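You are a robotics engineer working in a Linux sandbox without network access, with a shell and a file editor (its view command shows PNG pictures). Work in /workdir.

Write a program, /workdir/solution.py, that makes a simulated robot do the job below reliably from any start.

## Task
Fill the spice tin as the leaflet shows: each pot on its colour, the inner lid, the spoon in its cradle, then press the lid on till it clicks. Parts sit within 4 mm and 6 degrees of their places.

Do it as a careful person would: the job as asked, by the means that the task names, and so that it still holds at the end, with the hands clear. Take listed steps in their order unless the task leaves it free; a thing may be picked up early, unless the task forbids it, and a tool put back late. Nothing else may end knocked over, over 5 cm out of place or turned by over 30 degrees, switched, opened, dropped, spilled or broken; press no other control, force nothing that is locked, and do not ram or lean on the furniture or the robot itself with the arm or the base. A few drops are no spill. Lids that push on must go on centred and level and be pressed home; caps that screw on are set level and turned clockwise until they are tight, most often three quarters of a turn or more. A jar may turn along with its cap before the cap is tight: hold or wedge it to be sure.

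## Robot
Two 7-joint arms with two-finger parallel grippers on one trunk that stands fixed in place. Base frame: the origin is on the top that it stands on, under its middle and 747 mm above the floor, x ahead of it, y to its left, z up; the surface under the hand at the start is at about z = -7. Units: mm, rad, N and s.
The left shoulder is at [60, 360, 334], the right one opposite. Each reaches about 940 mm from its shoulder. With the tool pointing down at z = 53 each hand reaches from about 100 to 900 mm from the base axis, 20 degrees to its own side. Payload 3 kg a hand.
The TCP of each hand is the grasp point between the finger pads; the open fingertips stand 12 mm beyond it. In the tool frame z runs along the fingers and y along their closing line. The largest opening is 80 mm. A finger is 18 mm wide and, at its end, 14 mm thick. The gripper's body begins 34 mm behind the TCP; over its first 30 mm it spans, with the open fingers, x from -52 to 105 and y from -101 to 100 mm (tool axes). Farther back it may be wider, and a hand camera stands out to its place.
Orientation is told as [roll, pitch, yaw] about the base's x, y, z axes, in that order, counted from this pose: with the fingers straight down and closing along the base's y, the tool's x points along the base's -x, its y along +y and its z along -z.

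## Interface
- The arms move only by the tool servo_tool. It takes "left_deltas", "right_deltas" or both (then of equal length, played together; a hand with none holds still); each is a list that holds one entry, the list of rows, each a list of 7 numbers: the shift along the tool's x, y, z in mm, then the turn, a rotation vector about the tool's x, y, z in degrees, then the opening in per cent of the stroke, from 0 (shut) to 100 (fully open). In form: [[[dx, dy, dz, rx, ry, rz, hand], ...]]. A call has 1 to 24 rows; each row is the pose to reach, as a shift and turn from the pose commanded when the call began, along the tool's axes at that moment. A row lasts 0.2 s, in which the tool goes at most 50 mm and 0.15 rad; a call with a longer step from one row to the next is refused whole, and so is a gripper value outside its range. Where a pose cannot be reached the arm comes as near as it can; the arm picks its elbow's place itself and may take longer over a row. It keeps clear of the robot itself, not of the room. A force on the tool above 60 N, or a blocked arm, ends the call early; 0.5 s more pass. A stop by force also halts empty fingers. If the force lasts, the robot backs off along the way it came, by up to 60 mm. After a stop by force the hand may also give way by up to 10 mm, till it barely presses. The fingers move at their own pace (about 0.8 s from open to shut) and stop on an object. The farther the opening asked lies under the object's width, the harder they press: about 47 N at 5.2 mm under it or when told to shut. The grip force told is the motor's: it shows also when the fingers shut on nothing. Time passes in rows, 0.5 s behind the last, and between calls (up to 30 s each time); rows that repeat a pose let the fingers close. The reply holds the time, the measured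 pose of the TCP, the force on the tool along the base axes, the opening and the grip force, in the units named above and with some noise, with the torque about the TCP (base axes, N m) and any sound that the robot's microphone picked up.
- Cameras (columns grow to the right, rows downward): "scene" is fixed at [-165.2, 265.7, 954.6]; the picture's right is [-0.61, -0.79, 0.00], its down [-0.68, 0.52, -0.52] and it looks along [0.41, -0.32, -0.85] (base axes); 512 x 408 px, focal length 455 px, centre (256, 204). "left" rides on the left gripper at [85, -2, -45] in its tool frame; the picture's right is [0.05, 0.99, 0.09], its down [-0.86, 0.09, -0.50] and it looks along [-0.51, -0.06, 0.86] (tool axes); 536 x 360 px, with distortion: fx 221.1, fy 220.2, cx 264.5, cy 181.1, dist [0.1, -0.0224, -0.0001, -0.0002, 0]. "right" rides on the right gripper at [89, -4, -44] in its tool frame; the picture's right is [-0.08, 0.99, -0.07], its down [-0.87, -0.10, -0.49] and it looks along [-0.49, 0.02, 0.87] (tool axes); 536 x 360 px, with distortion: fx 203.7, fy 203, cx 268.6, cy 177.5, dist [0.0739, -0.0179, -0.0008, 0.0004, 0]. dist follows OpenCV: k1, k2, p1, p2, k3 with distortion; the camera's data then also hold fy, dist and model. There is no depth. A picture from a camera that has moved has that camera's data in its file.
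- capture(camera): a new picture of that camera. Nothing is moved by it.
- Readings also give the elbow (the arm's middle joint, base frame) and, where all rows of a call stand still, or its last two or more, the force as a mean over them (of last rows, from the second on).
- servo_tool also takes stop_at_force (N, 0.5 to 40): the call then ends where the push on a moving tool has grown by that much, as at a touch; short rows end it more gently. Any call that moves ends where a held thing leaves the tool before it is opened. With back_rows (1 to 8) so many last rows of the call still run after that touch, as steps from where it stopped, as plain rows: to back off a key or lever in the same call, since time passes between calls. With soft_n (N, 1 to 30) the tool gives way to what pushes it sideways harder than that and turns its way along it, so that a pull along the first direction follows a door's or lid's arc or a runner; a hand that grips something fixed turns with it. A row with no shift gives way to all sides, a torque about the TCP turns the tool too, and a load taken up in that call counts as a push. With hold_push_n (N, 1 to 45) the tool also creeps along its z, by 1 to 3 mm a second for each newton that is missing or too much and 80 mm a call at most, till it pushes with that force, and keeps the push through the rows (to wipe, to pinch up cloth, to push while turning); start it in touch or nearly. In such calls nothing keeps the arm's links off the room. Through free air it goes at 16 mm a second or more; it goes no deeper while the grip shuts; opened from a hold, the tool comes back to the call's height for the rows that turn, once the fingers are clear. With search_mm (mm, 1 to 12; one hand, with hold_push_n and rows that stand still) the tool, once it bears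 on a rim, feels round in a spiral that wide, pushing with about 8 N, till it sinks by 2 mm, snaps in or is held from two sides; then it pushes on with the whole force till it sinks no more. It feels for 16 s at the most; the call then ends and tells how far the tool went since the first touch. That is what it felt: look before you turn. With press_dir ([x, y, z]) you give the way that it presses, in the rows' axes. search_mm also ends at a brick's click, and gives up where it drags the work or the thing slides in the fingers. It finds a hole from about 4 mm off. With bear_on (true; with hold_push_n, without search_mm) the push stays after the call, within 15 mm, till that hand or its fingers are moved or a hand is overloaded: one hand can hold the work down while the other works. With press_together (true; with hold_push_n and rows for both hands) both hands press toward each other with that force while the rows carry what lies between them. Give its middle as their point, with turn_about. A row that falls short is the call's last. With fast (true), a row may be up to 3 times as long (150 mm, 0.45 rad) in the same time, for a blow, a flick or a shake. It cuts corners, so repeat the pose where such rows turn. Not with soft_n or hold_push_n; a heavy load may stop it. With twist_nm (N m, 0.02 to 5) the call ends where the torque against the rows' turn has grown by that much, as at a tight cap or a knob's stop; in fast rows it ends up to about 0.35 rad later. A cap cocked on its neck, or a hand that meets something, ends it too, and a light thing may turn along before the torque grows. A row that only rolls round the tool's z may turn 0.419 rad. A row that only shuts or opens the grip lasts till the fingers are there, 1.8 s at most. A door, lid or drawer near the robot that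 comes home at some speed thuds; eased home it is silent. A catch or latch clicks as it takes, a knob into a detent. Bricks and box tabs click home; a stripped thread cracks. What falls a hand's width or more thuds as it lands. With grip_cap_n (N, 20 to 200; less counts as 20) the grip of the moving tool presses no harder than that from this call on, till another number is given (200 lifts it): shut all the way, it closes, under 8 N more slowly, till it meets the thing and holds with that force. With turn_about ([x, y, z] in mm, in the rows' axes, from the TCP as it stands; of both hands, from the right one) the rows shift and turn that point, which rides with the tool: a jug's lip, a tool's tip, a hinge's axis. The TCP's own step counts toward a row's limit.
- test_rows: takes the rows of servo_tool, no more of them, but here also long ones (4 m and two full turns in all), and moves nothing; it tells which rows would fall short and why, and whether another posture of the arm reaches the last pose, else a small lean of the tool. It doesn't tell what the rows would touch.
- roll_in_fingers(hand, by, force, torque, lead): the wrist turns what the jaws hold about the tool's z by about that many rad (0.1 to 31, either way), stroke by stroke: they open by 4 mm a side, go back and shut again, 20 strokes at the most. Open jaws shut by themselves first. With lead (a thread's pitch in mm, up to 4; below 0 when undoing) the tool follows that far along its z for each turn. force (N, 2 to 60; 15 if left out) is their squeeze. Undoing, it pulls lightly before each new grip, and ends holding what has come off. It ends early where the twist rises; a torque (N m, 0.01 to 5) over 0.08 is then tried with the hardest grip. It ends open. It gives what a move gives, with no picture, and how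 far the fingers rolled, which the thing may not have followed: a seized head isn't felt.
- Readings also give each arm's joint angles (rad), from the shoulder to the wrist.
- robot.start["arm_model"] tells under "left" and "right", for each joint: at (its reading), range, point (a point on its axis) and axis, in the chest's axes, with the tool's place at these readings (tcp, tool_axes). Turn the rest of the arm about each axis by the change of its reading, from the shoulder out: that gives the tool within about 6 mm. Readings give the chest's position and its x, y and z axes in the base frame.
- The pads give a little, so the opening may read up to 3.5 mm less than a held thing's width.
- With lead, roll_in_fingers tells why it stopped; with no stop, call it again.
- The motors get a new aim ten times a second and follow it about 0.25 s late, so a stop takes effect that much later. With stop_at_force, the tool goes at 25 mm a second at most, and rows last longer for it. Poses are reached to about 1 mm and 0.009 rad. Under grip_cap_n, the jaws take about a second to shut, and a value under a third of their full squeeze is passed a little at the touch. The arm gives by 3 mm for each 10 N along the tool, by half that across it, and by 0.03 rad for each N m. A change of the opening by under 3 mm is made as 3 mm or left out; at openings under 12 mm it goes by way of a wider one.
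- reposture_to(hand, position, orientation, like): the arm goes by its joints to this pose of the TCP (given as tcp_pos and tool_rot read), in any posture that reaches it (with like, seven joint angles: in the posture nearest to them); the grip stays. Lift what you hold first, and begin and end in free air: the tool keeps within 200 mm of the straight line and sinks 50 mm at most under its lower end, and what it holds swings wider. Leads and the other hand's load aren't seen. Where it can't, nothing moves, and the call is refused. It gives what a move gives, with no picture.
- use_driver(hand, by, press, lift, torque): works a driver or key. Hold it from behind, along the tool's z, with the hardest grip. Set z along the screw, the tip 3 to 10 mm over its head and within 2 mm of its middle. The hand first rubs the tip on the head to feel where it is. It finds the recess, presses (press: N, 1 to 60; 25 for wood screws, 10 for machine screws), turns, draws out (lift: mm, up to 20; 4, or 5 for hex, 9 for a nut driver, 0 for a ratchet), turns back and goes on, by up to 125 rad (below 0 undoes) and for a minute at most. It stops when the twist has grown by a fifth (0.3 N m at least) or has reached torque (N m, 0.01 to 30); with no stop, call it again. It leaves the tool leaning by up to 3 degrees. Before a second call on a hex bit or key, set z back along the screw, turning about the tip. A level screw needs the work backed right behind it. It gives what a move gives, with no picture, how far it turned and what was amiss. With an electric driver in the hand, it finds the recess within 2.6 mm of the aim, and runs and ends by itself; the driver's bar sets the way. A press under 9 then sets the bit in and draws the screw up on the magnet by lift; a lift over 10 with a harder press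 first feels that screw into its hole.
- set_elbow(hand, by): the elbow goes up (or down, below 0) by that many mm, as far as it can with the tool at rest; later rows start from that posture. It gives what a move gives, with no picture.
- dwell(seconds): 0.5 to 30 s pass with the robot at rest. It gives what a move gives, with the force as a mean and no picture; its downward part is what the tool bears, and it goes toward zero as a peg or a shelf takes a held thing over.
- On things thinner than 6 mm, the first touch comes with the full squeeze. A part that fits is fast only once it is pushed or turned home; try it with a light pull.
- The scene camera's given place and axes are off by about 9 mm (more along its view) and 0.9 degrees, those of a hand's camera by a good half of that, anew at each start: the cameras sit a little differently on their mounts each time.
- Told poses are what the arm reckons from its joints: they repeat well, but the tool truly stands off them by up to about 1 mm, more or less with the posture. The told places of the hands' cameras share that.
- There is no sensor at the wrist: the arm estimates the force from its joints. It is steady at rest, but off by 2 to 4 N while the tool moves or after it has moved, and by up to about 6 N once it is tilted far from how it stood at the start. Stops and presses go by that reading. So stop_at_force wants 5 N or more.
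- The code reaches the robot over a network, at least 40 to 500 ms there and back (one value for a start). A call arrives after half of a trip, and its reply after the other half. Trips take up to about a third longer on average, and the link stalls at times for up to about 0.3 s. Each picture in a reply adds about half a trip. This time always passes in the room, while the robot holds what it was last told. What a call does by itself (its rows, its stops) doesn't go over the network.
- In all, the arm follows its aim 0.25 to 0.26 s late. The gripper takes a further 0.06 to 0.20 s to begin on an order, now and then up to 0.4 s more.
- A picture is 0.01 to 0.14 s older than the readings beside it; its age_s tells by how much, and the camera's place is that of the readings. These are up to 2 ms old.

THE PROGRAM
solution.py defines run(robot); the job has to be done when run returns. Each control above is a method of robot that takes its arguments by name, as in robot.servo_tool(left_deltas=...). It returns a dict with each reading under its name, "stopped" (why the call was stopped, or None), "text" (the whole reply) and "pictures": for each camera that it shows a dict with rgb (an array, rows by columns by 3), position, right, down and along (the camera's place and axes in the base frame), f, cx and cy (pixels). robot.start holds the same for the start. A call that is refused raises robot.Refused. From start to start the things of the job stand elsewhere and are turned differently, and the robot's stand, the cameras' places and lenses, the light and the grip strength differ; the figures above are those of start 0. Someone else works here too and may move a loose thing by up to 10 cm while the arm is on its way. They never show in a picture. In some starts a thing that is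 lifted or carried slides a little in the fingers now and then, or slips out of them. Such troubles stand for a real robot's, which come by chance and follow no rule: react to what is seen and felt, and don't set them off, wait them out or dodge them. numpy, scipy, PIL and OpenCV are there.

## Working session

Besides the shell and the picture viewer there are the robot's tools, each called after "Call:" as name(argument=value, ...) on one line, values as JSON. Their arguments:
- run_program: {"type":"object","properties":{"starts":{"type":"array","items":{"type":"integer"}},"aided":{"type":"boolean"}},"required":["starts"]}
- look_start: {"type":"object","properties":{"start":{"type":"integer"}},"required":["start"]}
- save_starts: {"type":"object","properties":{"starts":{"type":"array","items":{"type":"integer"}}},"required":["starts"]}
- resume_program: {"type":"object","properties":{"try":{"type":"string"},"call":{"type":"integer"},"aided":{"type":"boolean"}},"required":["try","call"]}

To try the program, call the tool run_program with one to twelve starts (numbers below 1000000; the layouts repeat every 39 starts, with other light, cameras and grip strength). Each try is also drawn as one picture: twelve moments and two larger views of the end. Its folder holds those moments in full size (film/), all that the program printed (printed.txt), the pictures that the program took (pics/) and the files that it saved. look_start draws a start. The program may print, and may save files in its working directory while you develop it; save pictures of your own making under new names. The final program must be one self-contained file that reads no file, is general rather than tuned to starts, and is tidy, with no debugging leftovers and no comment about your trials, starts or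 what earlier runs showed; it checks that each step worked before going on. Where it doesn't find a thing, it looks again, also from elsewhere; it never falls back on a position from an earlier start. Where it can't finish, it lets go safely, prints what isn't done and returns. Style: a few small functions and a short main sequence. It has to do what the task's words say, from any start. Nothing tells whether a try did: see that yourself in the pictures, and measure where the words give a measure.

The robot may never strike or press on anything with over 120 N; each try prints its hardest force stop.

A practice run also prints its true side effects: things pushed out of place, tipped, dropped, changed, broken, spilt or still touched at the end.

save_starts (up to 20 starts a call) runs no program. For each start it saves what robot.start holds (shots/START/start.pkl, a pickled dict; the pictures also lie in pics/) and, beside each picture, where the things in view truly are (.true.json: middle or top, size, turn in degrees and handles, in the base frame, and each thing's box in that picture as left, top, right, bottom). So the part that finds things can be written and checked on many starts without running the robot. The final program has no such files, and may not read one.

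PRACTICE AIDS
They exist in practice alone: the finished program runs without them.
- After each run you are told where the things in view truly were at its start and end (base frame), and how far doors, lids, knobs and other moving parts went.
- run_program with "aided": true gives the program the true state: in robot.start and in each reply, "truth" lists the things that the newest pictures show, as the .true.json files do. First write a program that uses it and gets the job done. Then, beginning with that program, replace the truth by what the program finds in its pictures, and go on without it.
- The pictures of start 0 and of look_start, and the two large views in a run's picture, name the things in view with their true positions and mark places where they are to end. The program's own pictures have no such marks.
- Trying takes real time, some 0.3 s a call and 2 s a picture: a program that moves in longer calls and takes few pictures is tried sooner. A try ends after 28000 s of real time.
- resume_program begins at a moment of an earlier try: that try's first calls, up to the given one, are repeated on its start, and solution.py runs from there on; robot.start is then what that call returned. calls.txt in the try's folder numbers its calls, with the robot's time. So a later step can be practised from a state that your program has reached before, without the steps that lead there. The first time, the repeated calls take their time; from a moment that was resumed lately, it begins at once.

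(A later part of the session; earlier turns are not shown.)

```bash
cd /workdir && cat mk.sh && wc -l src/*.py && cat src/g_job.py
```

```text
#!/bin/bash
cd /workdir; cat src/[a-h]_*.py > solution.py; [ "$1" = dev ] && cat src/z_tail.py >> solution.py; [ -n "$2" ] && cat $2 >> solution.py; python3 -m py_compile solution.py; wc -l solution.py
   69 src/a_head.py
  182 src/b_parts.py
  335 src/c_see.py
  138 src/d_arm.py
  206 src/e_bench.py
   13 src/exp_common.py
   60 src/explore_arm.py
  130 src/f_find.py
  244 src/g_job.py
   67 src/z_tail.py
 1444 total


# ---------------------------------------------------------------- the job

Step = namedtuple("Step", "cost part arm stop")
NO_STEP = Step(np.inf, None, None, None)
AWKWARD, VERY_AWKWARD = 32, 75
NUDGES = (0, 0), (0, 0), (2, 0), (-2, 0), (0, 2), (0, -2)  # for a part that catches on a rim


def cheapest(*steps):
    return min(steps, key=lambda step: step.cost)


def easiest(bench, part, stop=None):
    """The cheapest step that brings the part to its goal. An arm with little room is spared."""
    return cheapest(*(
        Step(bench.best_move(arm, part, stop).cost + 4 * (arm is not bench.arm) + 9 * (bench.room(arm) < 480),
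             part, arm, stop) for arm in bench.arms))


def free_places(bench, part):
    """Poses beside the tin in which the part could be stood."""
    spots = [bench.layout @ shift(x, y) for x, y in lattice(range(-240, 321, 80), (-60, 20, 100))]
    return [spot @ turn(z=yaw) for spot in spots for yaw in around(1 if part.shape.is_round else 4)
            if all(norm((other.middle - spot[:3, 3])[:2]) > other.radius + part.radius + 15 for other in bench.known())]


def landings(part):
    """How a part may be left on a free place, and a cost for each way.

    A toppled pot is left aslant, so that it falls onto its foot, or else lying handy for a new grip.
    """
    if not part.is_toppled:
        return [(np.eye(4), 0)]
    slants = [(turn(z=way) @ turn(x=0.65), 0) for way in around(6)] + [(turn(x=np.pi / 2), 40)]
    return [(part.resting(slant @ shift(z=-part.height / 3), 1).pose, cost) for slant, cost in slants]


def stopover(bench, part, best):
    """The cheapest step that stands the part down where it can be taken anew, unless the given step is cheaper."""
    for place in free_places(bench, part):
        onward = easiest(bench, part.at(place)).cost + 5
        for landing, extra in landings(part):
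            if onward + extra + 12 < best.cost:
                step = easiest(bench, part, place @ landing)
                best = cheapest(best, step._replace(cost=step.cost + onward + extra))
    return best


def next_step(bench, part):
    """Bring the part to its seat, or to a stopover, or else first move a neighbour out of the way."""
    step = NO_STEP if bench.is_covered() or part.is_toppled else easiest(bench, part)
    if step.cost > AWKWARD:
        step = stopover(bench, part, step)
    for other in bench.known(part, bench.tin, *bench.seated) if step.cost > VERY_AWKWARD else []:
        if other.distance(part.middle) < 80 and (aside := stopover(bench, other, NO_STEP)).cost < VERY_AWKWARD:
            return aside
    if step.cost == np.inf:
        raise Trouble(f"the {part.name} is out of reach")
    return step


def grasp(bench, part, stop):
    """Come down to the part, looking twice on the way, and shut the fingers on it. Returns the move."""
    arm = bench.arm
    bench.travel(bench.above(bench.plan(part, stop).take))
    if not track(bench, part):
        raise Trouble(f"the {part.name} has moved")
    from_above, move = arm.look(), bench.plan(part, stop)
    hold = inv(part.pose) @ move.take
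    arm.dead_ends.append(move.take)  # until it has worked
    bench.travel(bench.above(move.take))
    if arm.follow([move.take @ shift(z=-32)], stop_at_force=12) or not track(bench, part, from_above):
        raise Trouble(f"the way to the {part.name} has changed")
    take = part.pose @ hold
    arm.follow([take @ shift(z=-24), take], pace=4, stop_at_force=9)
    is_on_board = arm.pose[2, 3] < bench.layout[2, 3] + 15
    if norm((take - arm.pose)[:3, 3]) < 5 or is_on_board:
        arm.grip(0)
    if not 0.6 * move.width < arm.opening < move.width + 5:
        raise Trouble(f"the fingers missed the {part.name}")
    arm.dead_ends.pop()
    return move._replace(take=take)


def pick_up(bench, part, stop):
    """Take the part and lift it. Returns the tool pose that would leave it at its goal."""
    arm, move = bench.arm, grasp(bench, part, stop)
    short = shift(*(inv(arm.pose) @ move.take)[:3, 3] * (1, 0, 1))
    part.pose = arm.pose @ short @ inv(move.leave) @ bench.goal(part, stop)
    arm.load, bench.taken_at = part, arm.pose
    arm.follow([shift(z=12) @ arm.pose], pace=8)
    arm.rise(bench.clearance, pace=20)
    return move.leave


def lower(bench, part, goal):
    """Look at the part in the hand and lower it onto the goal till it bears. True if it got there."""
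    arm, as_taken = bench.arm, part.pose
    track(bench, part)
    slack = (3.5 if part.shape is LID else 5) + max(0, (part.pose - as_taken)[2, 3])
    if part.shape.is_round:
        goal = goal @ turn(z=heading(inv(goal) @ part.pose))
    leave = goal @ inv(part.pose) @ arm.pose
    off_wall = shift(*(bench.tin.pose - goal)[:2, 3] * 0.035) @ leave
    way_in = [shift(z=-6) @ bench.above(off_wall), shift(z=22) @ off_wall, shift(z=17) @ leave]
    bears = arm.follow(way_in, stop_at_force=10)
    for top, bottom in ((16, 8), (7, -4)):
        bears = bears or arm.follow([shift(z=top) @ leave, shift(z=bottom) @ leave], pace=2, stop_at_force=7)
    return arm.pose[2, 3] - leave[2, 3] < slack


def press_home(arm):
    """Press the held lid down, harder each time, till it clicks."""
    for preload in (0, 3, 5):
        if not arm.clicked:
            arm.follow([shift(z=-preload) @ arm.pose], pace=2)
        if not arm.clicked:
            arm.follow([shift(z=-28) @ arm.pose], pace=1.2, stop_at_force=37)


def set_down(bench, part, leave, stop):
    """Carry the held part to its goal and set it down there. Only a small part leaves the goal in sight."""
    arm, hold = bench.arm, inv(bench.goal(part, stop)) @ leave
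    in_sight = [] if stop is not None or part.is_wide else dict.fromkeys([bench.tin, bench.base(part)])
    bench.travel(bench.above(leave))
    for nudge in NUDGES:
        for base in in_sight:
            if not track(bench, base):
                find(bench, base)
                bench.travel(bench.above(bench.goal(part) @ hold))
        if lower(bench, part, shift(*nudge) @ bench.goal(part, stop)):
            break
        arm.rise(bench.clearance, pace=15)
    else:
        raise Trouble(f"the {part.name} doesn't go in")
    if part.shape is LID and stop is None:
        press_home(arm)
    if part.shape is SPOON:  # the fingertips bear on the cradle's rim
        arm.follow([shift(z=1.5) @ arm.pose])
    part.pose[2, 3] = bench.goal(part, stop)[2, 3]


def let_go(bench):
    """Open the fingers a little and rise. Returns a picture taken on the way."""
    arm = bench.arm
    arm.load = None
    if arm.width == 0:
        arm.grip(max(arm.opening, 11) + 9)
    arm.follow([arm.pose @ shift(z=-8), arm.pose @ shift(z=-25)])
    close_by = arm.look()
    arm.rise(bench.clearance, pace=25)
    return close_by


def back_off(bench):
    """After a mishap: set down what the hand still holds, if possible where it was taken, and rise."""
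    arm = bench.arm
    if arm.load:
        arm.grip(0)
    if arm.load and arm.opening > 4 and not is_closed(bench):
        with suppress(Trouble):
            arm.rise(bench.clearance, pace=15)
            bench.travel(bench.above(bench.taken_at))
        with suppress(Trouble):
            arm.follow([shift(z=(bench.taken_at - arm.pose)[2, 3]) @ arm.pose], stop_at_force=9)
    let_go(bench)


def is_closed(bench):
    """Whether the lid is on the tin and its click was heard."""
    return bench.is_covered() and any(arm.clicked for arm in bench.arms)


def is_seated(bench, part):
    if part.shape is LID:
        return is_closed(bench)
    distance, angle = part.offset(bench.goal(part))
    return distance < (2.7 if part.shape is SPOON else 3.3) and angle < (7 if part.shape is POT else 5)


def move_part(bench, step):
    """Carry out a step, then see where the part and the tin are."""
    _, part, arm, stop = step
    bench.use(arm)
    if stop is None and part.is_wide:
        bench.look_at(bench.tin.middle)
        find(bench, bench.tin)
        bench.use(arm)
    set_down(bench, part, pick_up(bench, part, stop), stop)
    close_by = let_go(bench)
    is_sure = part.pose[2, 2] > 0.95 and track(bench, part, close_by)
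    if not is_sure or (stop is None and not is_seated(bench, part)):
        find(bench, part, anew=True)
    if stop is None and not bench.is_covered() and not track(bench, bench.tin, close_by):
        find(bench, bench.tin)


def put_in(bench, part, unsure):
    """Get one part onto its seat, starting afresh after each mishap."""
    reason = "it doesn't sit right"
    for _ in range(10):
        try:
            if unsure:
                back_off(bench)
                find(bench, part, anew=True)
                if not bench.is_covered():
                    find(bench, bench.tin)
            if not is_seated(bench, part):
                move_part(bench, next_step(bench, part))
            if is_seated(bench, part):
                return bench.seated.append(part)
            unsure = False
        except Trouble as trouble:
            unsure, reason = True, trouble
    raise Trouble(f"the {part.name} is not in place ({reason})")


def put_in_layer(bench, layer):
    """Put the parts in one by one, then see from several sides that all are in place."""
    for part in layer:
        put_in(bench, part, unsure=part.pose is None)
    views = [bench.look_at(bench.tin.middle, bench.arm.sign * slant, 230, 0.1) for slant in (-1.2, -0.3, 0.6)]
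    for part in layer:
        bench.seated.remove(part)
        put_in(bench, part, unsure=not (track(bench, part, *views[:-1]) and is_seated(bench, part)))


def run(robot):
    bench = Bench(robot)
    try:
        find_everything(bench)
        *pots, inner_lid, spoon, lid = bench.parts
        for layer in (pots, [inner_lid, spoon], [lid]):
            put_in_layer(bench, layer)
        print("Done: the tin is filled and its lid has clicked home.")
    except (Trouble, robot.Refused) as trouble:
        left = ", ".join(part.name for part in bench.parts if part not in bench.seated)
        print(f"Stopped: {trouble}. Not put in: {left or 'all parts'}.")
        with suppress(Trouble, robot.Refused):
            back_off(bench)
    with suppress(Trouble, robot.Refused):
        bench.arm.rise(HIGH)
```

```bash
cd /workdir && cat src/a_head.py src/b_parts.py src/c_see.py
```

```text
"""Fill the spice tin: seven pots, the inner lid, the spoon, then press the lid on.

Lengths are in mm. A pose is a 4 x 4 matrix in the base frame; a thing's own frame lies
in the middle of its foot, with z up. Things are found by matching their outlines to the
pictures of the hand cameras.
"""
import copy
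import itertools
import re
from collections import namedtuple
from contextlib import suppress

import cv2
import numpy as np
from numpy.lib.stride_tricks import sliding_window_view
from numpy.linalg import inv, norm
from scipy.optimize import linear_sum_assignment
from scipy.spatial.transform import Rotation


# ---------------------------------------------------------------- poses

def shift(x=0.0, y=0.0, z=0.0):
    pose = np.eye(4)
    pose[:3, 3] = x, y, z
    return pose


def turn(x=0.0, y=0.0, z=0.0):
    pose = np.eye(4)
    pose[:3, :3] = cv2.Rodrigues(np.array([x, y, z], float))[0]
    return pose


def grow(factor):
    return np.diag([factor, factor, factor, 1.0])


def apply(pose, points):
    return points @ pose[:3, :3].T + pose[:3, 3]


def apart(poses, pose):
    """How far poses are from a pose, with a degree counting about as much as 1.5 mm."""
    return norm((poses - pose) @ grow(60), axis=(-2, -1))


def heading(pose):
    """The turn about the vertical of a roughly upright frame."""
    return np.arctan2(pose[1, 0] - pose[0, 1], pose[0, 0] + pose[1, 1])


def wrap(angle):
    return (angle + np.pi) % (2 * np.pi) - np.pi


def around(count):
    return np.arange(count) * 2 * np.pi / count


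def unit(vectors):
    return vectors / (norm(vectors, axis=-1, keepdims=True) + 1e-9)


def lattice(*axes):
    return np.array(list(itertools.product(*axes)), float)


DOWN = turn(y=np.pi)


# ---------------------------------------------------------------- the parts

def loop(half_x, half_y=None, x=0.0, y=0.0, corner=None):
    """Evenly spaced points, anticlockwise, on a circle, an oval or a rounded box."""
    half = np.array([half_x, half_y or half_x], float)
    bend = half if corner is None else corner
    angle = (np.arange(73) + 0.5) * np.pi / 36
    rays = np.c_[np.cos(angle), np.sin(angle)]
    points = (x, y) + np.sign(rays) * (half - bend) + rays * bend
    run = np.r_[0, np.cumsum(norm(np.diff(points, axis=0), axis=1))]
    stops = np.linspace(0, run[-1], int(16 + run[-1] / 7), endpoint=False)
    return np.column_stack([np.interp(stops, run, column) for column in points.T])


def at_height(plan, z):
    return np.concatenate([plan, np.full((len(plan), 1), z)], axis=1)


def disc(radius, bottom, top):
    return 0, 0, 0, radius, bottom, top


# Sizes are those of a set with a 200 mm tin; the true scale is measured on the tin.
# walls: (loop, bottom, top); tubes: (x, y, inner radius, outer radius, bottom, top);
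# skin: points that show the colour.
Shape = namedtuple("Shape", "walls tubes skin holds is_round")
# A place to grip: how wide it is, the fingertips' height and x, how far askew they come, what it counts against it.
Hold = namedtuple("Hold", "width tips x askew price", defaults=(0, 0, 0))

WELLS = np.r_[[(0.0, 0.0)], 63.4 * np.c_[np.cos(around(6)), np.sin(around(6))]]
FLOOR, WELL_TOP, LEDGE, LID_SEAT, RIM = 4.0, 14.0, 60.0, 64.0, 74.0
CRADLE = shift(0, -48, LEDGE + 6)
BOARD, SPOON_REST = 12.0, 7.0
ON_SIDE, ON_KNOB = 1.57, 2.43  # the tilts at which a toppled pot rests

TIN = Shape(
    walls=[(loop(99.8), RIM, RIM), (loop(96.5), RIM, RIM), (loop(93), LEDGE, LEDGE)]
    + [(loop(21.5, x=x, y=y), 4.4, 4.4) for x, y in WELLS],
    tubes=[(0, 0, 96.5, 100, 0, RIM), (0, 0, 93, 100, 0, LEDGE), disc(93, -60, FLOOR)]
    + [(x, y, 29, 31.7, 0, WELL_TOP) for x, y in WELLS],
    skin=at_height(loop(12), 4.4), holds=[], is_round=False)
POT = Shape(
    walls=[(loop(27.4), 1.0, 36.1), (loop(27.5), 36.1, 36.1), (loop(22.3), 36.3, 36.3),
           (loop(7.8), 34.3, 52.2)],
    tubes=[disc(27.3, 0, 34), (0, 0, 22.3, 27.3, 0, 36), disc(7.8, 34, 52.7)],
    skin=np.vstack([at_height(loop(r), z) for r, z in ((27.5, 7), (27.5, 30), (25, 36), (8, 46))]),
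    holds=[Hold(15.5, 37.5), Hold(15.5, 42.5, price=6)], is_round=True)
INNER_LID = Shape(
    walls=[(loop(95.6), 2.2, 2.2), (loop(9), 3, 17.5), (loop(50, 17, y=-48, corner=11), 3, 9.5)],
    tubes=[disc(95.6, 0, 2.5), disc(9, 3, 18.3)]
    + [(x, -48, 0, 15, 3, 6) for x in (-33, -11, 11, 33)],
    skin=np.vstack([at_height(loop(5), 18.3), at_height(loop(40, 9, y=-48), 6)]),
    holds=[Hold(18, 4.5)], is_round=False)
SPOON = Shape(
    walls=[(loop(17.1, 12.2, x=-27), 7.7, 7.7), (loop(15.7, 10.8, x=-27), 7.7, 7.7),
           (loop(27.1, 5.4, x=16.5, corner=4), 3.5, 5)],
    tubes=[(-27, 0, 0, 11, 0, 8)] + [(x, 0, 0, 4.5, 0, 8) for x in range(-11, 40, 10)],
    skin=np.vstack([at_height(loop(12, 7, x=-27), 8), at_height(loop(22, 2, x=17), 8)]),
    holds=[Hold(11, 3, x, price=x / 20) for x in (2, 17, 33)] + [Hold(24, 3, -27, price=1.5)]
    + [Hold(11, 3, 20, askew, price=7 * abs(askew)) for askew in (-1, -0.6, 0.6, 1)], is_round=False)
LID = Shape(
    walls=[(loop(103.8), 22, 22), (loop(104.4), 0, 21.2), (loop(15), 22.5, 42.5)],
    tubes=[disc(104.4, 0, 21.5), disc(15, 22, 44)],
    skin=np.vstack([at_height(loop(9), 44), at_height(loop(15.2), 34)]),
    holds=[Hold(30, 26.5)], is_round=True)

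# Colours as red, green and blue shares of the white board's.
POT_COLOURS = {  # in the leaflet's order
    "purple": (0.54, 0.37, 0.66), "red": (0.74, 0.29, 0.28), "yellow": (0.94, 0.81, 0.27),
    "orange": (0.95, 0.53, 0.28), "green": (0.36, 0.57, 0.33), "blue": (0.33, 0.47, 0.79),
    "black": (0.29, 0.29, 0.29)}
BRASS, WALNUT = (0.74, 0.62, 0.29), (0.50, 0.38, 0.30)


class Thing:
    """A shape with a size and a pose; a part also has a colour and a seat in the tin."""

    def __init__(self, name, shape, scale=1.0, pose=None, colour=None, seat=None):
        self.name, self.shape, self.scale, self.pose = name, shape, scale, pose
        self.colour, self.seat = colour, seat
        self.radius = scale * max(np.hypot(x, y) + r for x, y, _, r, _, _ in shape.tubes)
        self.height = scale * max(tube[5] for tube in shape.tubes)
        self.is_wide = self.radius > 60

    def at(self, pose):
        twin = copy.copy(self)
        twin.pose = pose
        return twin

    @property
    def middle(self):
        return apply(self.pose, np.array([0, 0, self.height / 2]))

    @property
    def corners(self):
        return apply(self.frame, np.vstack([at_height(plan, z) for plan, *ends in self.shape.walls for z in ends]))

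    @property
    def is_toppled(self):
        return self.shape is POT and self.pose[2, 2] < 0.6

    @property
    def frame(self):
        return self.pose @ grow(self.scale)

    def settled(self):
        """This thing, turned about its middle to the nearest tilt at which it can rest on a flat top."""
        tilt = np.arccos(np.clip(self.pose[2, 2], -1, 1))
        change = min(np.array([0, ON_SIDE, ON_KNOB] if self.shape is POT else [0]) - tilt, key=abs)
        axis = unit(np.cross((0, 0, 1), self.pose[:3, 2]))
        return self.at(shift(*self.middle) @ turn(*change * axis) @ shift(*-self.middle) @ self.pose)

    def resting(self, attitude, level):
        """This thing at the origin in that attitude, with its lowest point at that level."""
        return self.at(shift(z=level - self.at(attitude).corners[:, 2].min()) @ attitude)

    def hides(self, points, eye):
        """Which of the points lie behind this thing, seen from the eye."""
        points, eye = apply(inv(self.frame), points), apply(inv(self.frame), eye)
        x, y, inner, outer, bottom, top = np.array(self.shape.tubes).T[..., None]
        dx, dy, dz = (eye - points).T + 1e-9
        px, py = points[:, 0] - x, points[:, 1] - y
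        ends = (np.array([bottom + 0.6, top - 0.6]) - points[:, 2]) / dz
        enter, leave = np.clip(np.sort(ends, axis=0), 0, 1)
        nearest = np.clip(-(px * dx + py * dy) / (dx * dx + dy * dy), enter, leave)
        first, middle, last = (np.hypot(px + t * dx, py + t * dy) for t in (enter, nearest, leave))
        crossed = (middle < outer - 0.6) & (np.maximum(first, last) > inner + 0.6)
        return (crossed & (leave > enter)).any(axis=0)

    def distance(self, points):
        """How far the points are from this thing (below zero inside it)."""
        px, py, pz = np.moveaxis(apply(inv(self.frame), points), -1, 0)
        least = np.inf
        for x, y, inner, outer, bottom, top in self.shape.tubes:
            radius = np.sqrt((px - x) ** 2 + (py - y) ** 2)
            across = np.maximum(radius - outer, inner - radius)
            least = np.minimum(least, np.maximum(across, np.maximum(pz - top, bottom - pz)))
        return least * self.scale

    def offset(self, pose):
        """How far this thing is from that pose, in mm and in degrees."""
        step = inv(pose) @ self.pose
        cosine = step[2, 2] if self.shape.is_round else (np.trace(step[:3, :3]) - 1) / 2
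        return norm(self.middle - self.at(pose).middle), np.degrees(np.arccos(np.clip(cosine, -1, 1)))


def silhouette(shape, eye):
    """Points on the outline of a shape as the eye sees it, and the outline's directions."""
    points, tangents = [], []
    for plan, bottom, top in shape.walls:
        along = at_height(unit(np.roll(plan, -1, axis=0) - np.roll(plan, 1, axis=0)), 0)
        facing = along[:, 1] * (eye[0] - plan[:, 0]) > along[:, 0] * (eye[1] - plan[:, 1])
        for z, shown in ((top, facing != (eye[2] > top)), (bottom, facing | (eye[2] < bottom))):
            points.append(at_height(plan[shown], z))
            tangents.append(along[shown])
        flanks = plan[facing != np.roll(facing, 1)]
        for z in np.arange(bottom + 2, top - 1, 3.0):
            points.append(at_height(flanks, z))
            tangents.append(at_height(0 * flanks, 1))
    return np.vstack(points), np.vstack(tangents)


def restings(thing, levels, tilts=(0,)):
    """The ways in which a thing may rest on those levels, at those tilts."""
    slants = [turn(tilt * np.cos(way), tilt * np.sin(way))
              for tilt in tilts for way in around(int(1 + 24 * np.sin(tilt)))]
    yaws = around(1 if thing.shape.is_round else 24 if any(tilts) else 48)
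    return [thing.resting(slant @ turn(z=yaw) @ shift(z=-thing.height / 3), level)
            for slant in slants for yaw in yaws for level in levels]


def joined(tin, contents):
    """The tin and the parts in it as one thing."""
    walls, tubes = list(TIN.walls), list(TIN.tubes)
    for part in contents:
        place, z = apply(inv(tin.frame), part.middle)[:2], part.seat[2, 3]
        spin = turn(z=heading(inv(tin.pose) @ part.pose))[:2, :2]
        walls += [(plan @ spin.T + place, bottom + z, top + z) for plan, bottom, top in part.shape.walls]
        tubes += [np.add((*spin @ tube[:2], *tube[2:]), (*place, 0, 0, z, z)) for tube in part.shape.tubes]
    return Thing(tin.name, TIN._replace(walls=walls, tubes=tubes), tin.scale, tin.pose)


# ---------------------------------------------------------------- seeing

Tiles = namedtuple("Tiles", "centres width")
CELL = 3
GAMMA = 1.75  # blurred edges keep their place only in linear light
# How far a fit is expected to shift and turn a thing.
LOOSE, AT_REST, LEVEL = (5, 5, 5, 0.1, 0.1, 0.1), (5, 5, 0.3, 0.1, 0.1, 0.1), (3, 3, 0.3, 0, 0, 0.05)
ON_TABLE, IN_HAND = (5, 5, 0, 0, 0, 0.05), (0.5, 0.5, 4, 0.01, 0.01, 0.02)
GOOD_FIT, FAIR_FIT, COLOUR_GAP = 0.5, 0.38, 0.5
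FINGER_BOXES = [lattice((-10, 10), (-1, 15.5), (-7, 12.5)), lattice((-12, 12), (6, 28), (-36, -5))]


def sample(image, pixels):
    """The image at a two-dimensional array of pixel positions."""
    return cv2.remap(image, pixels.astype(np.float32), None, cv2.INTER_LINEAR,
                     borderMode=cv2.BORDER_REPLICATE)


class View:
    """One picture of a hand camera. Its methods take points in the camera's frame."""

    def __init__(self, arm, picture):
        self.arm, self.tool, self.opening = arm, arm.pose, arm.opening
        told = np.eye(4)
        told[:3] = np.column_stack([picture[key] for key in ("right", "down", "along", "position")])
        self.mount = inv(self.tool) @ told
        self.focal = np.array([picture["f"], picture.get("fy", picture["f"])])
        self.centre = np.array([picture["cx"], picture["cy"]])
        self.distortion = picture.get("dist", np.zeros(5))
        self.rgb = cv2.GaussianBlur(picture["rgb"].astype(np.float32), (0, 0), 0.6)
        self.haze = 0.4 * self.rgb.mean()
        self.tone = np.log(self.rgb + self.haze)

    @property
    def pose(self):
        return self.tool @ self.arm.camera_fix @ self.mount

    def pixels(self, points):
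        depth = np.maximum(points[..., 2], 0.45 * norm(points, axis=-1))
        x, y = points[..., 0] / depth, points[..., 1] / depth
        k1, k2, p1, p2, k3 = self.distortion
        square = x * x + y * y
        gain = 1 + square * (k1 + square * (k2 + square * k3)) + 2 * (p1 * y + p2 * x)
        return np.stack([x * gain + p2 * square, y * gain + p1 * square], -1) * self.focal + self.centre

    def shows(self, points, past_fingers=True):
        """Which of the points fall in the picture, and not on the fingers."""
        mask = np.zeros(self.rgb.shape[:2], np.uint8)
        mask[4:-4, 4:-4] = 1
        from_tool = inv(self.pose) @ self.tool
        for box, side in itertools.product(FINGER_BOXES if past_fingers else [], (-1, 1)):
            corners = apply(from_tool, (box + (0, self.opening / 2, 0)) * (1, side, 1))
            cv2.fillConvexPoly(mask, cv2.convexHull(self.pixels(corners).astype(np.int32)), 0)
        pixels = np.clip(self.pixels(points), 0, np.array(mask.shape[::-1]) - 1).astype(int)
        return (mask[pixels[..., 1], pixels[..., 0]] > 0) & (unit(points)[..., 2] > 0.5)

    def edges(self, points, tangents, reach):
        """For each outline point: its normal, the pixels along that to an edge, and a weight."""
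        pixels = self.pixels(points)
        along = unit(self.pixels(points + 0.1 * tangents) - pixels)
        normals = along[:, ::-1] * (-1, 1)
        steps = np.arange(-np.ceil(reach) - 1, np.ceil(reach) + 1.1, 0.5)
        lines = pixels[:, None] + normals[:, None] * steps[:, None]
        both = np.array([sample(self.rgb, lines + side * along[:, None]) for side in (-0.7, 0.7)]) + 1
        mean = both.mean(axis=(0, 2), keepdims=True)
        before, after = (both / mean) ** GAMMA / GAMMA * mean / (mean + self.haze)
        slope = norm((before + after)[:, 2:] - (before + after)[:, :-2], axis=2) / 2
        askew = norm(after - before, axis=2)[:, 2:-2] / 1.4
        left, middle, right, steps = slope[:, :-2], slope[:, 1:-1], slope[:, 2:], steps[2:-2]
        strength = np.maximum(middle - 1.5 * askew, 0) * (middle >= np.maximum(left, right))
        best = np.argmax(np.sqrt(strength) * np.exp(-(steps / reach) ** 2), axis=1)
        chosen = np.arange(len(points)), best
        fine = (right - left)[chosen] / np.maximum((2 * middle - left - right)[chosen], 1e-6)
        return normals, steps[best] + np.clip(fine, -1, 1) / 4, np.minimum(strength[chosen] / 0.07, 1)

    def edge_map(self, xs, ys, z):
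        """Edge directions (as doubled angles) on a level grid, and where the grid is seen."""
        points = apply(inv(self.pose), np.dstack([*np.meshgrid(xs, ys), np.full((len(ys), len(xs)), z)]))
        blur = 0.35 * CELL * self.focal[0] / (self.pose[2, 3] - z)
        plan = sample(cv2.GaussianBlur(self.tone, (0, 0), blur), self.pixels(points))
        slope = cv2.Sobel(plan, -1, 0, 1) - 1j * cv2.Sobel(plan, -1, 1, 0)
        doubled = (slope * slope).sum(axis=2) / 64
        seen = self.shows(points)
        return seen * doubled / (np.abs(doubled) + 0.07 ** 2), seen.astype(np.float32)


def facing(views, point, count):
    """The nearest few of the views that have the point in their field."""
    sights = {view: apply(inv(view.pose), point) for view in views}
    inside = [view for view, sight in sights.items()
              if unit(sight)[2] > 0.5 and np.all(np.abs(view.pixels(sight) - view.centre) < 1.15 * view.centre)]
    return sorted(inside, key=lambda view: norm(sights[view]))[:count]


def visible(view, points, covers):
    """Which of the points (base frame) the view shows, with those things in the way."""
    shown = view.shows(apply(inv(view.pose), points))
    for thing in covers:
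        shown &= ~thing.hides(points, view.pose[:3, 3])
    return shown


def align(views, outline, placing, spread, reach):
    """Fit parameters, expected within +-spread, so that an outline lies on the pictures' edges.

    placing(parameters, view) maps the model into the camera's frame, and outline(view, that map)
    gives its visible points and tangents. Returns the parameters and the share that fits.
    """
    count = len(spread)
    x = np.zeros(count)
    for margin in np.geomspace(reach, 1, reach + 2):
        table = [np.zeros((0, count + 3))]
        for view in views:
            placed = placing(x * spread, view)
            points, tangents = outline(view, placed)
            if len(points) < 8:
                continue
            seen = apply(placed, points)
            span = max(1.5, margin * view.focal[0] / np.median(seen[:, 2]))
            normals, offsets, weights = view.edges(seen, tangents @ placed[:3, :3].T, span)
            nudged = [apply(placing((x + d) * spread, view), points) for d in 1e-3 * np.eye(count)]
            slopes = 1e3 * ((view.pixels(np.array(nudged)) - view.pixels(seen)) * normals).sum(axis=2)
            table.append(np.c_[slopes.T, offsets, weights, np.full(len(points), span / 3)])
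        table = np.vstack(table)
        slopes, (offsets, weights, slack) = table[:, :count], table[:, count:].T
        step = np.zeros(count)
        for _ in range(5):
            weighted = slopes.T * weights / (1 + ((offsets - slopes @ step) / slack) ** 2)
            step = np.linalg.solve(weighted @ slopes + np.eye(count), weighted @ offsets - x)
        x += step
    fits = np.abs(offsets - slopes @ step) < 1.5 * slack
    return x * spread, (weights * fits).sum() / (len(fits) + 10)


def outliner(thing, covers=()):
    """The outline function that align needs for a thing."""
    def outline(view, placed):
        points, tangents = silhouette(thing.shape, inv(placed)[:3, 3])
        itself = thing.at(view.pose @ placed @ grow(1 / thing.scale))
        shown = visible(view, apply(itself.frame, points), [itself, *covers])
        return points[shown], tangents[shown]
    return outline


def fit(thing, views, covers=(), spread=LOOSE, reach=7):
    """The thing as it fits the views best near its pose, and the share of its outline that fits."""
    pivot = apply(thing.pose, np.array([0, 0, 0.7 * thing.height]))

    def posed(x):
        return thing.at(shift(*pivot + x[:3]) @ turn(*x[3:]) @ shift(*-pivot) @ thing.pose)

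    covers = [other for other in covers if other.distance(pivot) < thing.radius + 120]
    x, score = align(facing(views, thing.middle, 5), outliner(thing, covers),
                     lambda x, view: inv(view.pose) @ posed(x).frame, np.array(spread), reach)
    return posed(x), score


def refit(thing, views, covers, spread=LOOSE):
    """The best of several fits, with a bonus for close ones and for a level one."""
    trials = [(thing, spread, 3, 0.03), (thing, spread, 9, 0)]
    if spread is not IN_HAND:
        trials.append((thing.settled(), np.minimum(spread, LEVEL), 3, 0.1))
    if spread is ON_TABLE:
        trials += [(thing.at(thing.pose @ shift(x, y)), spread, 3, 0.08) for x, y in lattice((-2, 2), (-2, 2))]
    fits = [(*fit(start, views, covers, *limits), bonus) for start, *limits, bonus in trials]
    return max(fits, key=lambda one: one[1] + one[2])[:2]


def tiling(area, width=120):
    return Tiles(lattice(*(np.arange(first + width / 2, last + width / 3, width) for first, last in zip(*area))), width)


def hunt(guesses, views, tiles):
    """Slide the guesses (things at the origin) over the tiles. Yields placings of them, likeliest first."""
    size = tiles.width // CELL
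    xs, ys = (np.arange(min(along) - 240, max(along) + 240, CELL) for along in tiles.centres.T)
    level = np.median([(g.pose @ shift(z=0.6 * g.height))[2, 3] for g in guesses])
    maps = {view: [sliding_window_view(m, (size, size)) for m in view.edge_map(xs, ys, level)] for view in views}
    peaks = []
    for x, y in tiles.centres:
        nearest = facing(views, np.array([x, y, level]), 4)
        for guess in guesses if nearest else []:
            placed = guess.at(shift(x, y) @ guess.pose)
            votes, voters = np.zeros((size, size)), 0.5
            for view in nearest:
                eye, (edges, seen) = view.pose[:3, 3], maps[view]
                points, tangents = silhouette(guess.shape, apply(inv(placed.frame), eye))
                strokes = apply(placed.frame, np.array([points[::2], points[::2] + 0.1 * tangents[::2]]))
                rays = strokes[:, ~placed.hides(strokes[0], eye)] - eye
                spots, ahead = eye[:2] + rays[..., :2] * (level - eye[2]) / rays[..., 2:]
                cells, once = np.unique(np.round((spots - (xs[0], ys[0])) / CELL), axis=0, return_index=True)
                column, row = np.clip(cells.astype(int) - size // 2, 0, (len(xs) - size, len(ys) - size)).T
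                doubled = ((unit(ahead - spots)[once] @ (1, -1j)) ** 2).astype(np.complex64)
                votes += np.tensordot(doubled, edges[row, column], 1).real / len(row)
                voters += seen[row[::4], column[::4]].mean(axis=0)
            votes = cv2.GaussianBlur(votes / voters, (0, 0), 0.6)
            for row, column in np.argwhere((votes == cv2.dilate(votes, np.ones((13, 13)))) & (votes > 0.1)):
                spot = (x, y) + CELL * (np.array([column, row]) - size // 2)
                peaks.append((votes[row, column], spot, guess))
    taken = np.zeros((0, 2))
    for _, spot, guess in sorted(peaks, key=lambda peak: -peak[0]):
        if np.sum(norm(taken - spot, axis=1) < 30) < 3 + len(guesses) // 20:
            taken = np.vstack([taken, spot])
            yield guess.at(shift(*spot) @ guess.pose)


def colours_at(points, views, covers):
    """The colours that the views show at the points, as shares of white."""
    found = [np.zeros((0, 3))]
    for view in views:
        colours = sample(view.rgb, view.pixels(apply(inv(view.pose), points))[None])[0]
        found.append(colours[visible(view, points, covers)] / view.arm.white)
    return np.vstack(found)


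def colour_gap(colours, wanted, share=0.35):
    """How unlike the wanted colour the best share of the samples is; the rest may be glare or labels."""
    def traits(rgb):
        grey = np.mean(rgb, axis=-1, keepdims=True)
        hue = (rgb - grey) / np.hypot(norm(rgb - grey, axis=-1, keepdims=True), 0.17)
        return np.concatenate([hue, 0.45 * np.log(grey + 0.15)], axis=-1)

    if len(colours) < 5:
        return 1.0
    return np.quantile(norm(traits(colours) - traits(np.array(wanted)), axis=1), share)


def pad_edges():
    """The dark pads' edges on the open fingers (tool frame): points, tangents and outward normals."""
    edges = [((8.5, 49.5, -3), (8.5, 49.5, 7), (0, 1, 0)), ((8.5, 41.5, 10), (8.5, 47.5, 10), (0, 0, 1)),
             ((-6, 48.7, -5.2), (7, 48.7, -5.2), (0, 1, 0))]
    rows = [np.array([point, unit(np.subtract(end, start)), outward]) * (1, side, 1)
            for start, end, outward in edges for point in np.linspace(start, end, 10) for side in (-1, 1)]
    return np.swapaxes(rows, 0, 1)


def centre_camera(arm, views):
    """Correct the place of a hand's camera by where it sees that hand's open fingers."""
    points, tangents, outward = pad_edges()
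    from_tool = inv(views[0].pose) @ views[0].tool
    shade = np.median([view.tone.mean(axis=2) for view in views], axis=0)
    tries = lattice(range(-12, 13), range(-12, 13), range(-20, 21, 2)) @ from_tool[:3, :3]
    outside, inside = (sample(shade, views[0].pixels(apply(from_tool, tries[:, None] + points + side * outward)))
                       for side in (1.0, -1.0))
    rough = tries[np.argmax(np.clip(outside - inside, -0.5, 0.5).sum(axis=1))]

    def outline(view, placed):
        shown = view.shows(apply(placed, points), past_fingers=False)
        return points[shown], tangents[shown]

    fine, _ = align(views, outline, lambda x, view: inv(view.pose) @ view.tool @ shift(*rough + x),
                    np.full(3, 3.0), reach=2)
    arm.camera_fix = shift(*-rough - fine) @ arm.camera_fix


def measure_tin(tin, views):
    """Fit the tin's pose and size together with the way each camera is turned on its mount."""
    def posed(x):
        pose = tin.pose @ shift(*x[:3]) @ turn(z=x[3])
        return Thing(tin.name, TIN, tin.scale + x[4], pose)

    def fixed(x, arm):
        return turn(*x[5:8] if arm.side == "left" else x[8:]) @ arm.camera_fix

    x, score = align(views, outliner(tin),
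                     lambda x, view: inv(view.tool @ fixed(x, view.arm) @ view.mount) @ posed(x).frame,
                     np.array([8, 8, 8, 0.1, 0.04] + 6 * [0.01]), reach=14)
    for arm in {view.arm for view in views}:
        arm.camera_fix = fixed(x, arm)
    return posed(x), score


def read_wells(tin, views):
    """The tin, turned as in the leaflet, and the seat of each colour in it."""
    for arm in {view.arm for view in views}:
        own = [view for view in views if view.arm is arm]
        board = colours_at(apply(tin.frame, at_height(loop(125), 0)), own, [tin])
        arm.white = arm.white * np.median(board[board[:, 2] >= np.median(board[:, 2])], axis=0)
    floors = [colours_at(apply(tin.frame @ shift(*well), TIN.skin), views, [tin]) for well in WELLS]
    gaps = [[colour_gap(floor, colour) for floor in floors] for colour in POT_COLOURS.values()]
    wells = dict(zip(POT_COLOURS, at_height(WELLS, FLOOR)[linear_sum_assignment(gaps)[1]]))
    yaw = turn(z=np.arctan2(wells["orange"][1], wells["orange"][0]))
    return tin.at(tin.pose @ yaw), {name: shift(*apply(inv(yaw), well)) for name, well in wells.items()}


def mismatch(thing, colour, views, covers, share=0.35):
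    """How unlike that colour the thing looks, counting it against it if a pot's colour is nearer."""
    if colour is None:
        return COLOUR_GAP / 2
    seen = colours_at(apply(thing.frame, thing.shape.skin), facing(views, thing.middle, 4), [thing, *covers])
    gap, rival = colour_gap(seen, colour, share), min(colour_gap(seen, other, share) for other in POT_COLOURS.values())
    return gap + (gap - rival if thing.shape is POT else 0)


def tiles_in_colour(guess, views, area, covers):
    """The small tiles of the area that stand out most in the colour of the guess (a thing at the origin)."""
    centres, width = tiling(area, 30)
    placed = [guess.at(shift(x, y) @ guess.pose) for x, y in centres]
    gaps = np.array([mismatch(one, guess.colour, views, covers, 0.6) for one in placed])
    round_about = np.array([np.quantile(gaps[norm(centres - centre, axis=1) < 80], 0.4) for centre in centres])
    return Tiles(centres[np.argsort(gaps - 0.6 * round_about)[:16]], width)


def clashes(thing, other):
    """Whether two things can't both be where they seem to be."""
    is_twin = thing.shape is other.shape and norm(thing.middle - other.middle) < 1.3 * thing.radius
    return is_twin or other.distance(thing.corners).min() < -12


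def search(group, guesses, views, tiles, known):
    """Look for things of one shape on the tiles. Gives a merit and a pose for each that is found."""
    def gaps(one):
        return np.array([mismatch(one, thing.colour, views, known) for thing in group])

    def doubt(one):
        """Against a find: that it is sunk into other things, or far from where the thing was."""
        was = [min(norm(one.middle - thing.middle), 200) for thing in group if thing.pose is not None]
        return 1.5 * sum(np.mean(other.distance(one.corners) < -1.5) for other in known) + sum(was) / 1500

    roughs = (one for one in itertools.islice(hunt(guesses, views, tiles), 200) if gaps(one).min() < 1.5 * COLOUR_GAP)
    fits = [fit(rough, views, known) for rough in itertools.islice(roughs, 15 + 6 * len(group))]
    fits += [fit(one.at(one.pose @ shift(z=36 * one.scale) @ DOWN), views, known)
             for one, score in fits if one.is_toppled and score > FAIR_FIT]
    found, merits = [], []
    for one, score in sorted(fits, key=lambda pair: doubt(pair[0]) - pair[1]):
        if score > 0.6 * FAIR_FIT and not any(clashes(one, other) for other in found):
            one, score = refit(one, views, known)
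            gap = gaps(one)
            if score > 0.85 * FAIR_FIT and gap.min() < COLOUR_GAP and not any(clashes(one, other) for other in known):
                found.append(one)
                merits.append(np.where(gap < COLOUR_GAP, score - gap / 2 - doubt(one), 0))
    pairs = zip(*linear_sum_assignment(np.reshape(merits, (-1, len(group))), maximize=True))
    return {group[k]: (merits[n][k], found[n].pose) for n, k in pairs if merits[n][k] > 0.1}
```

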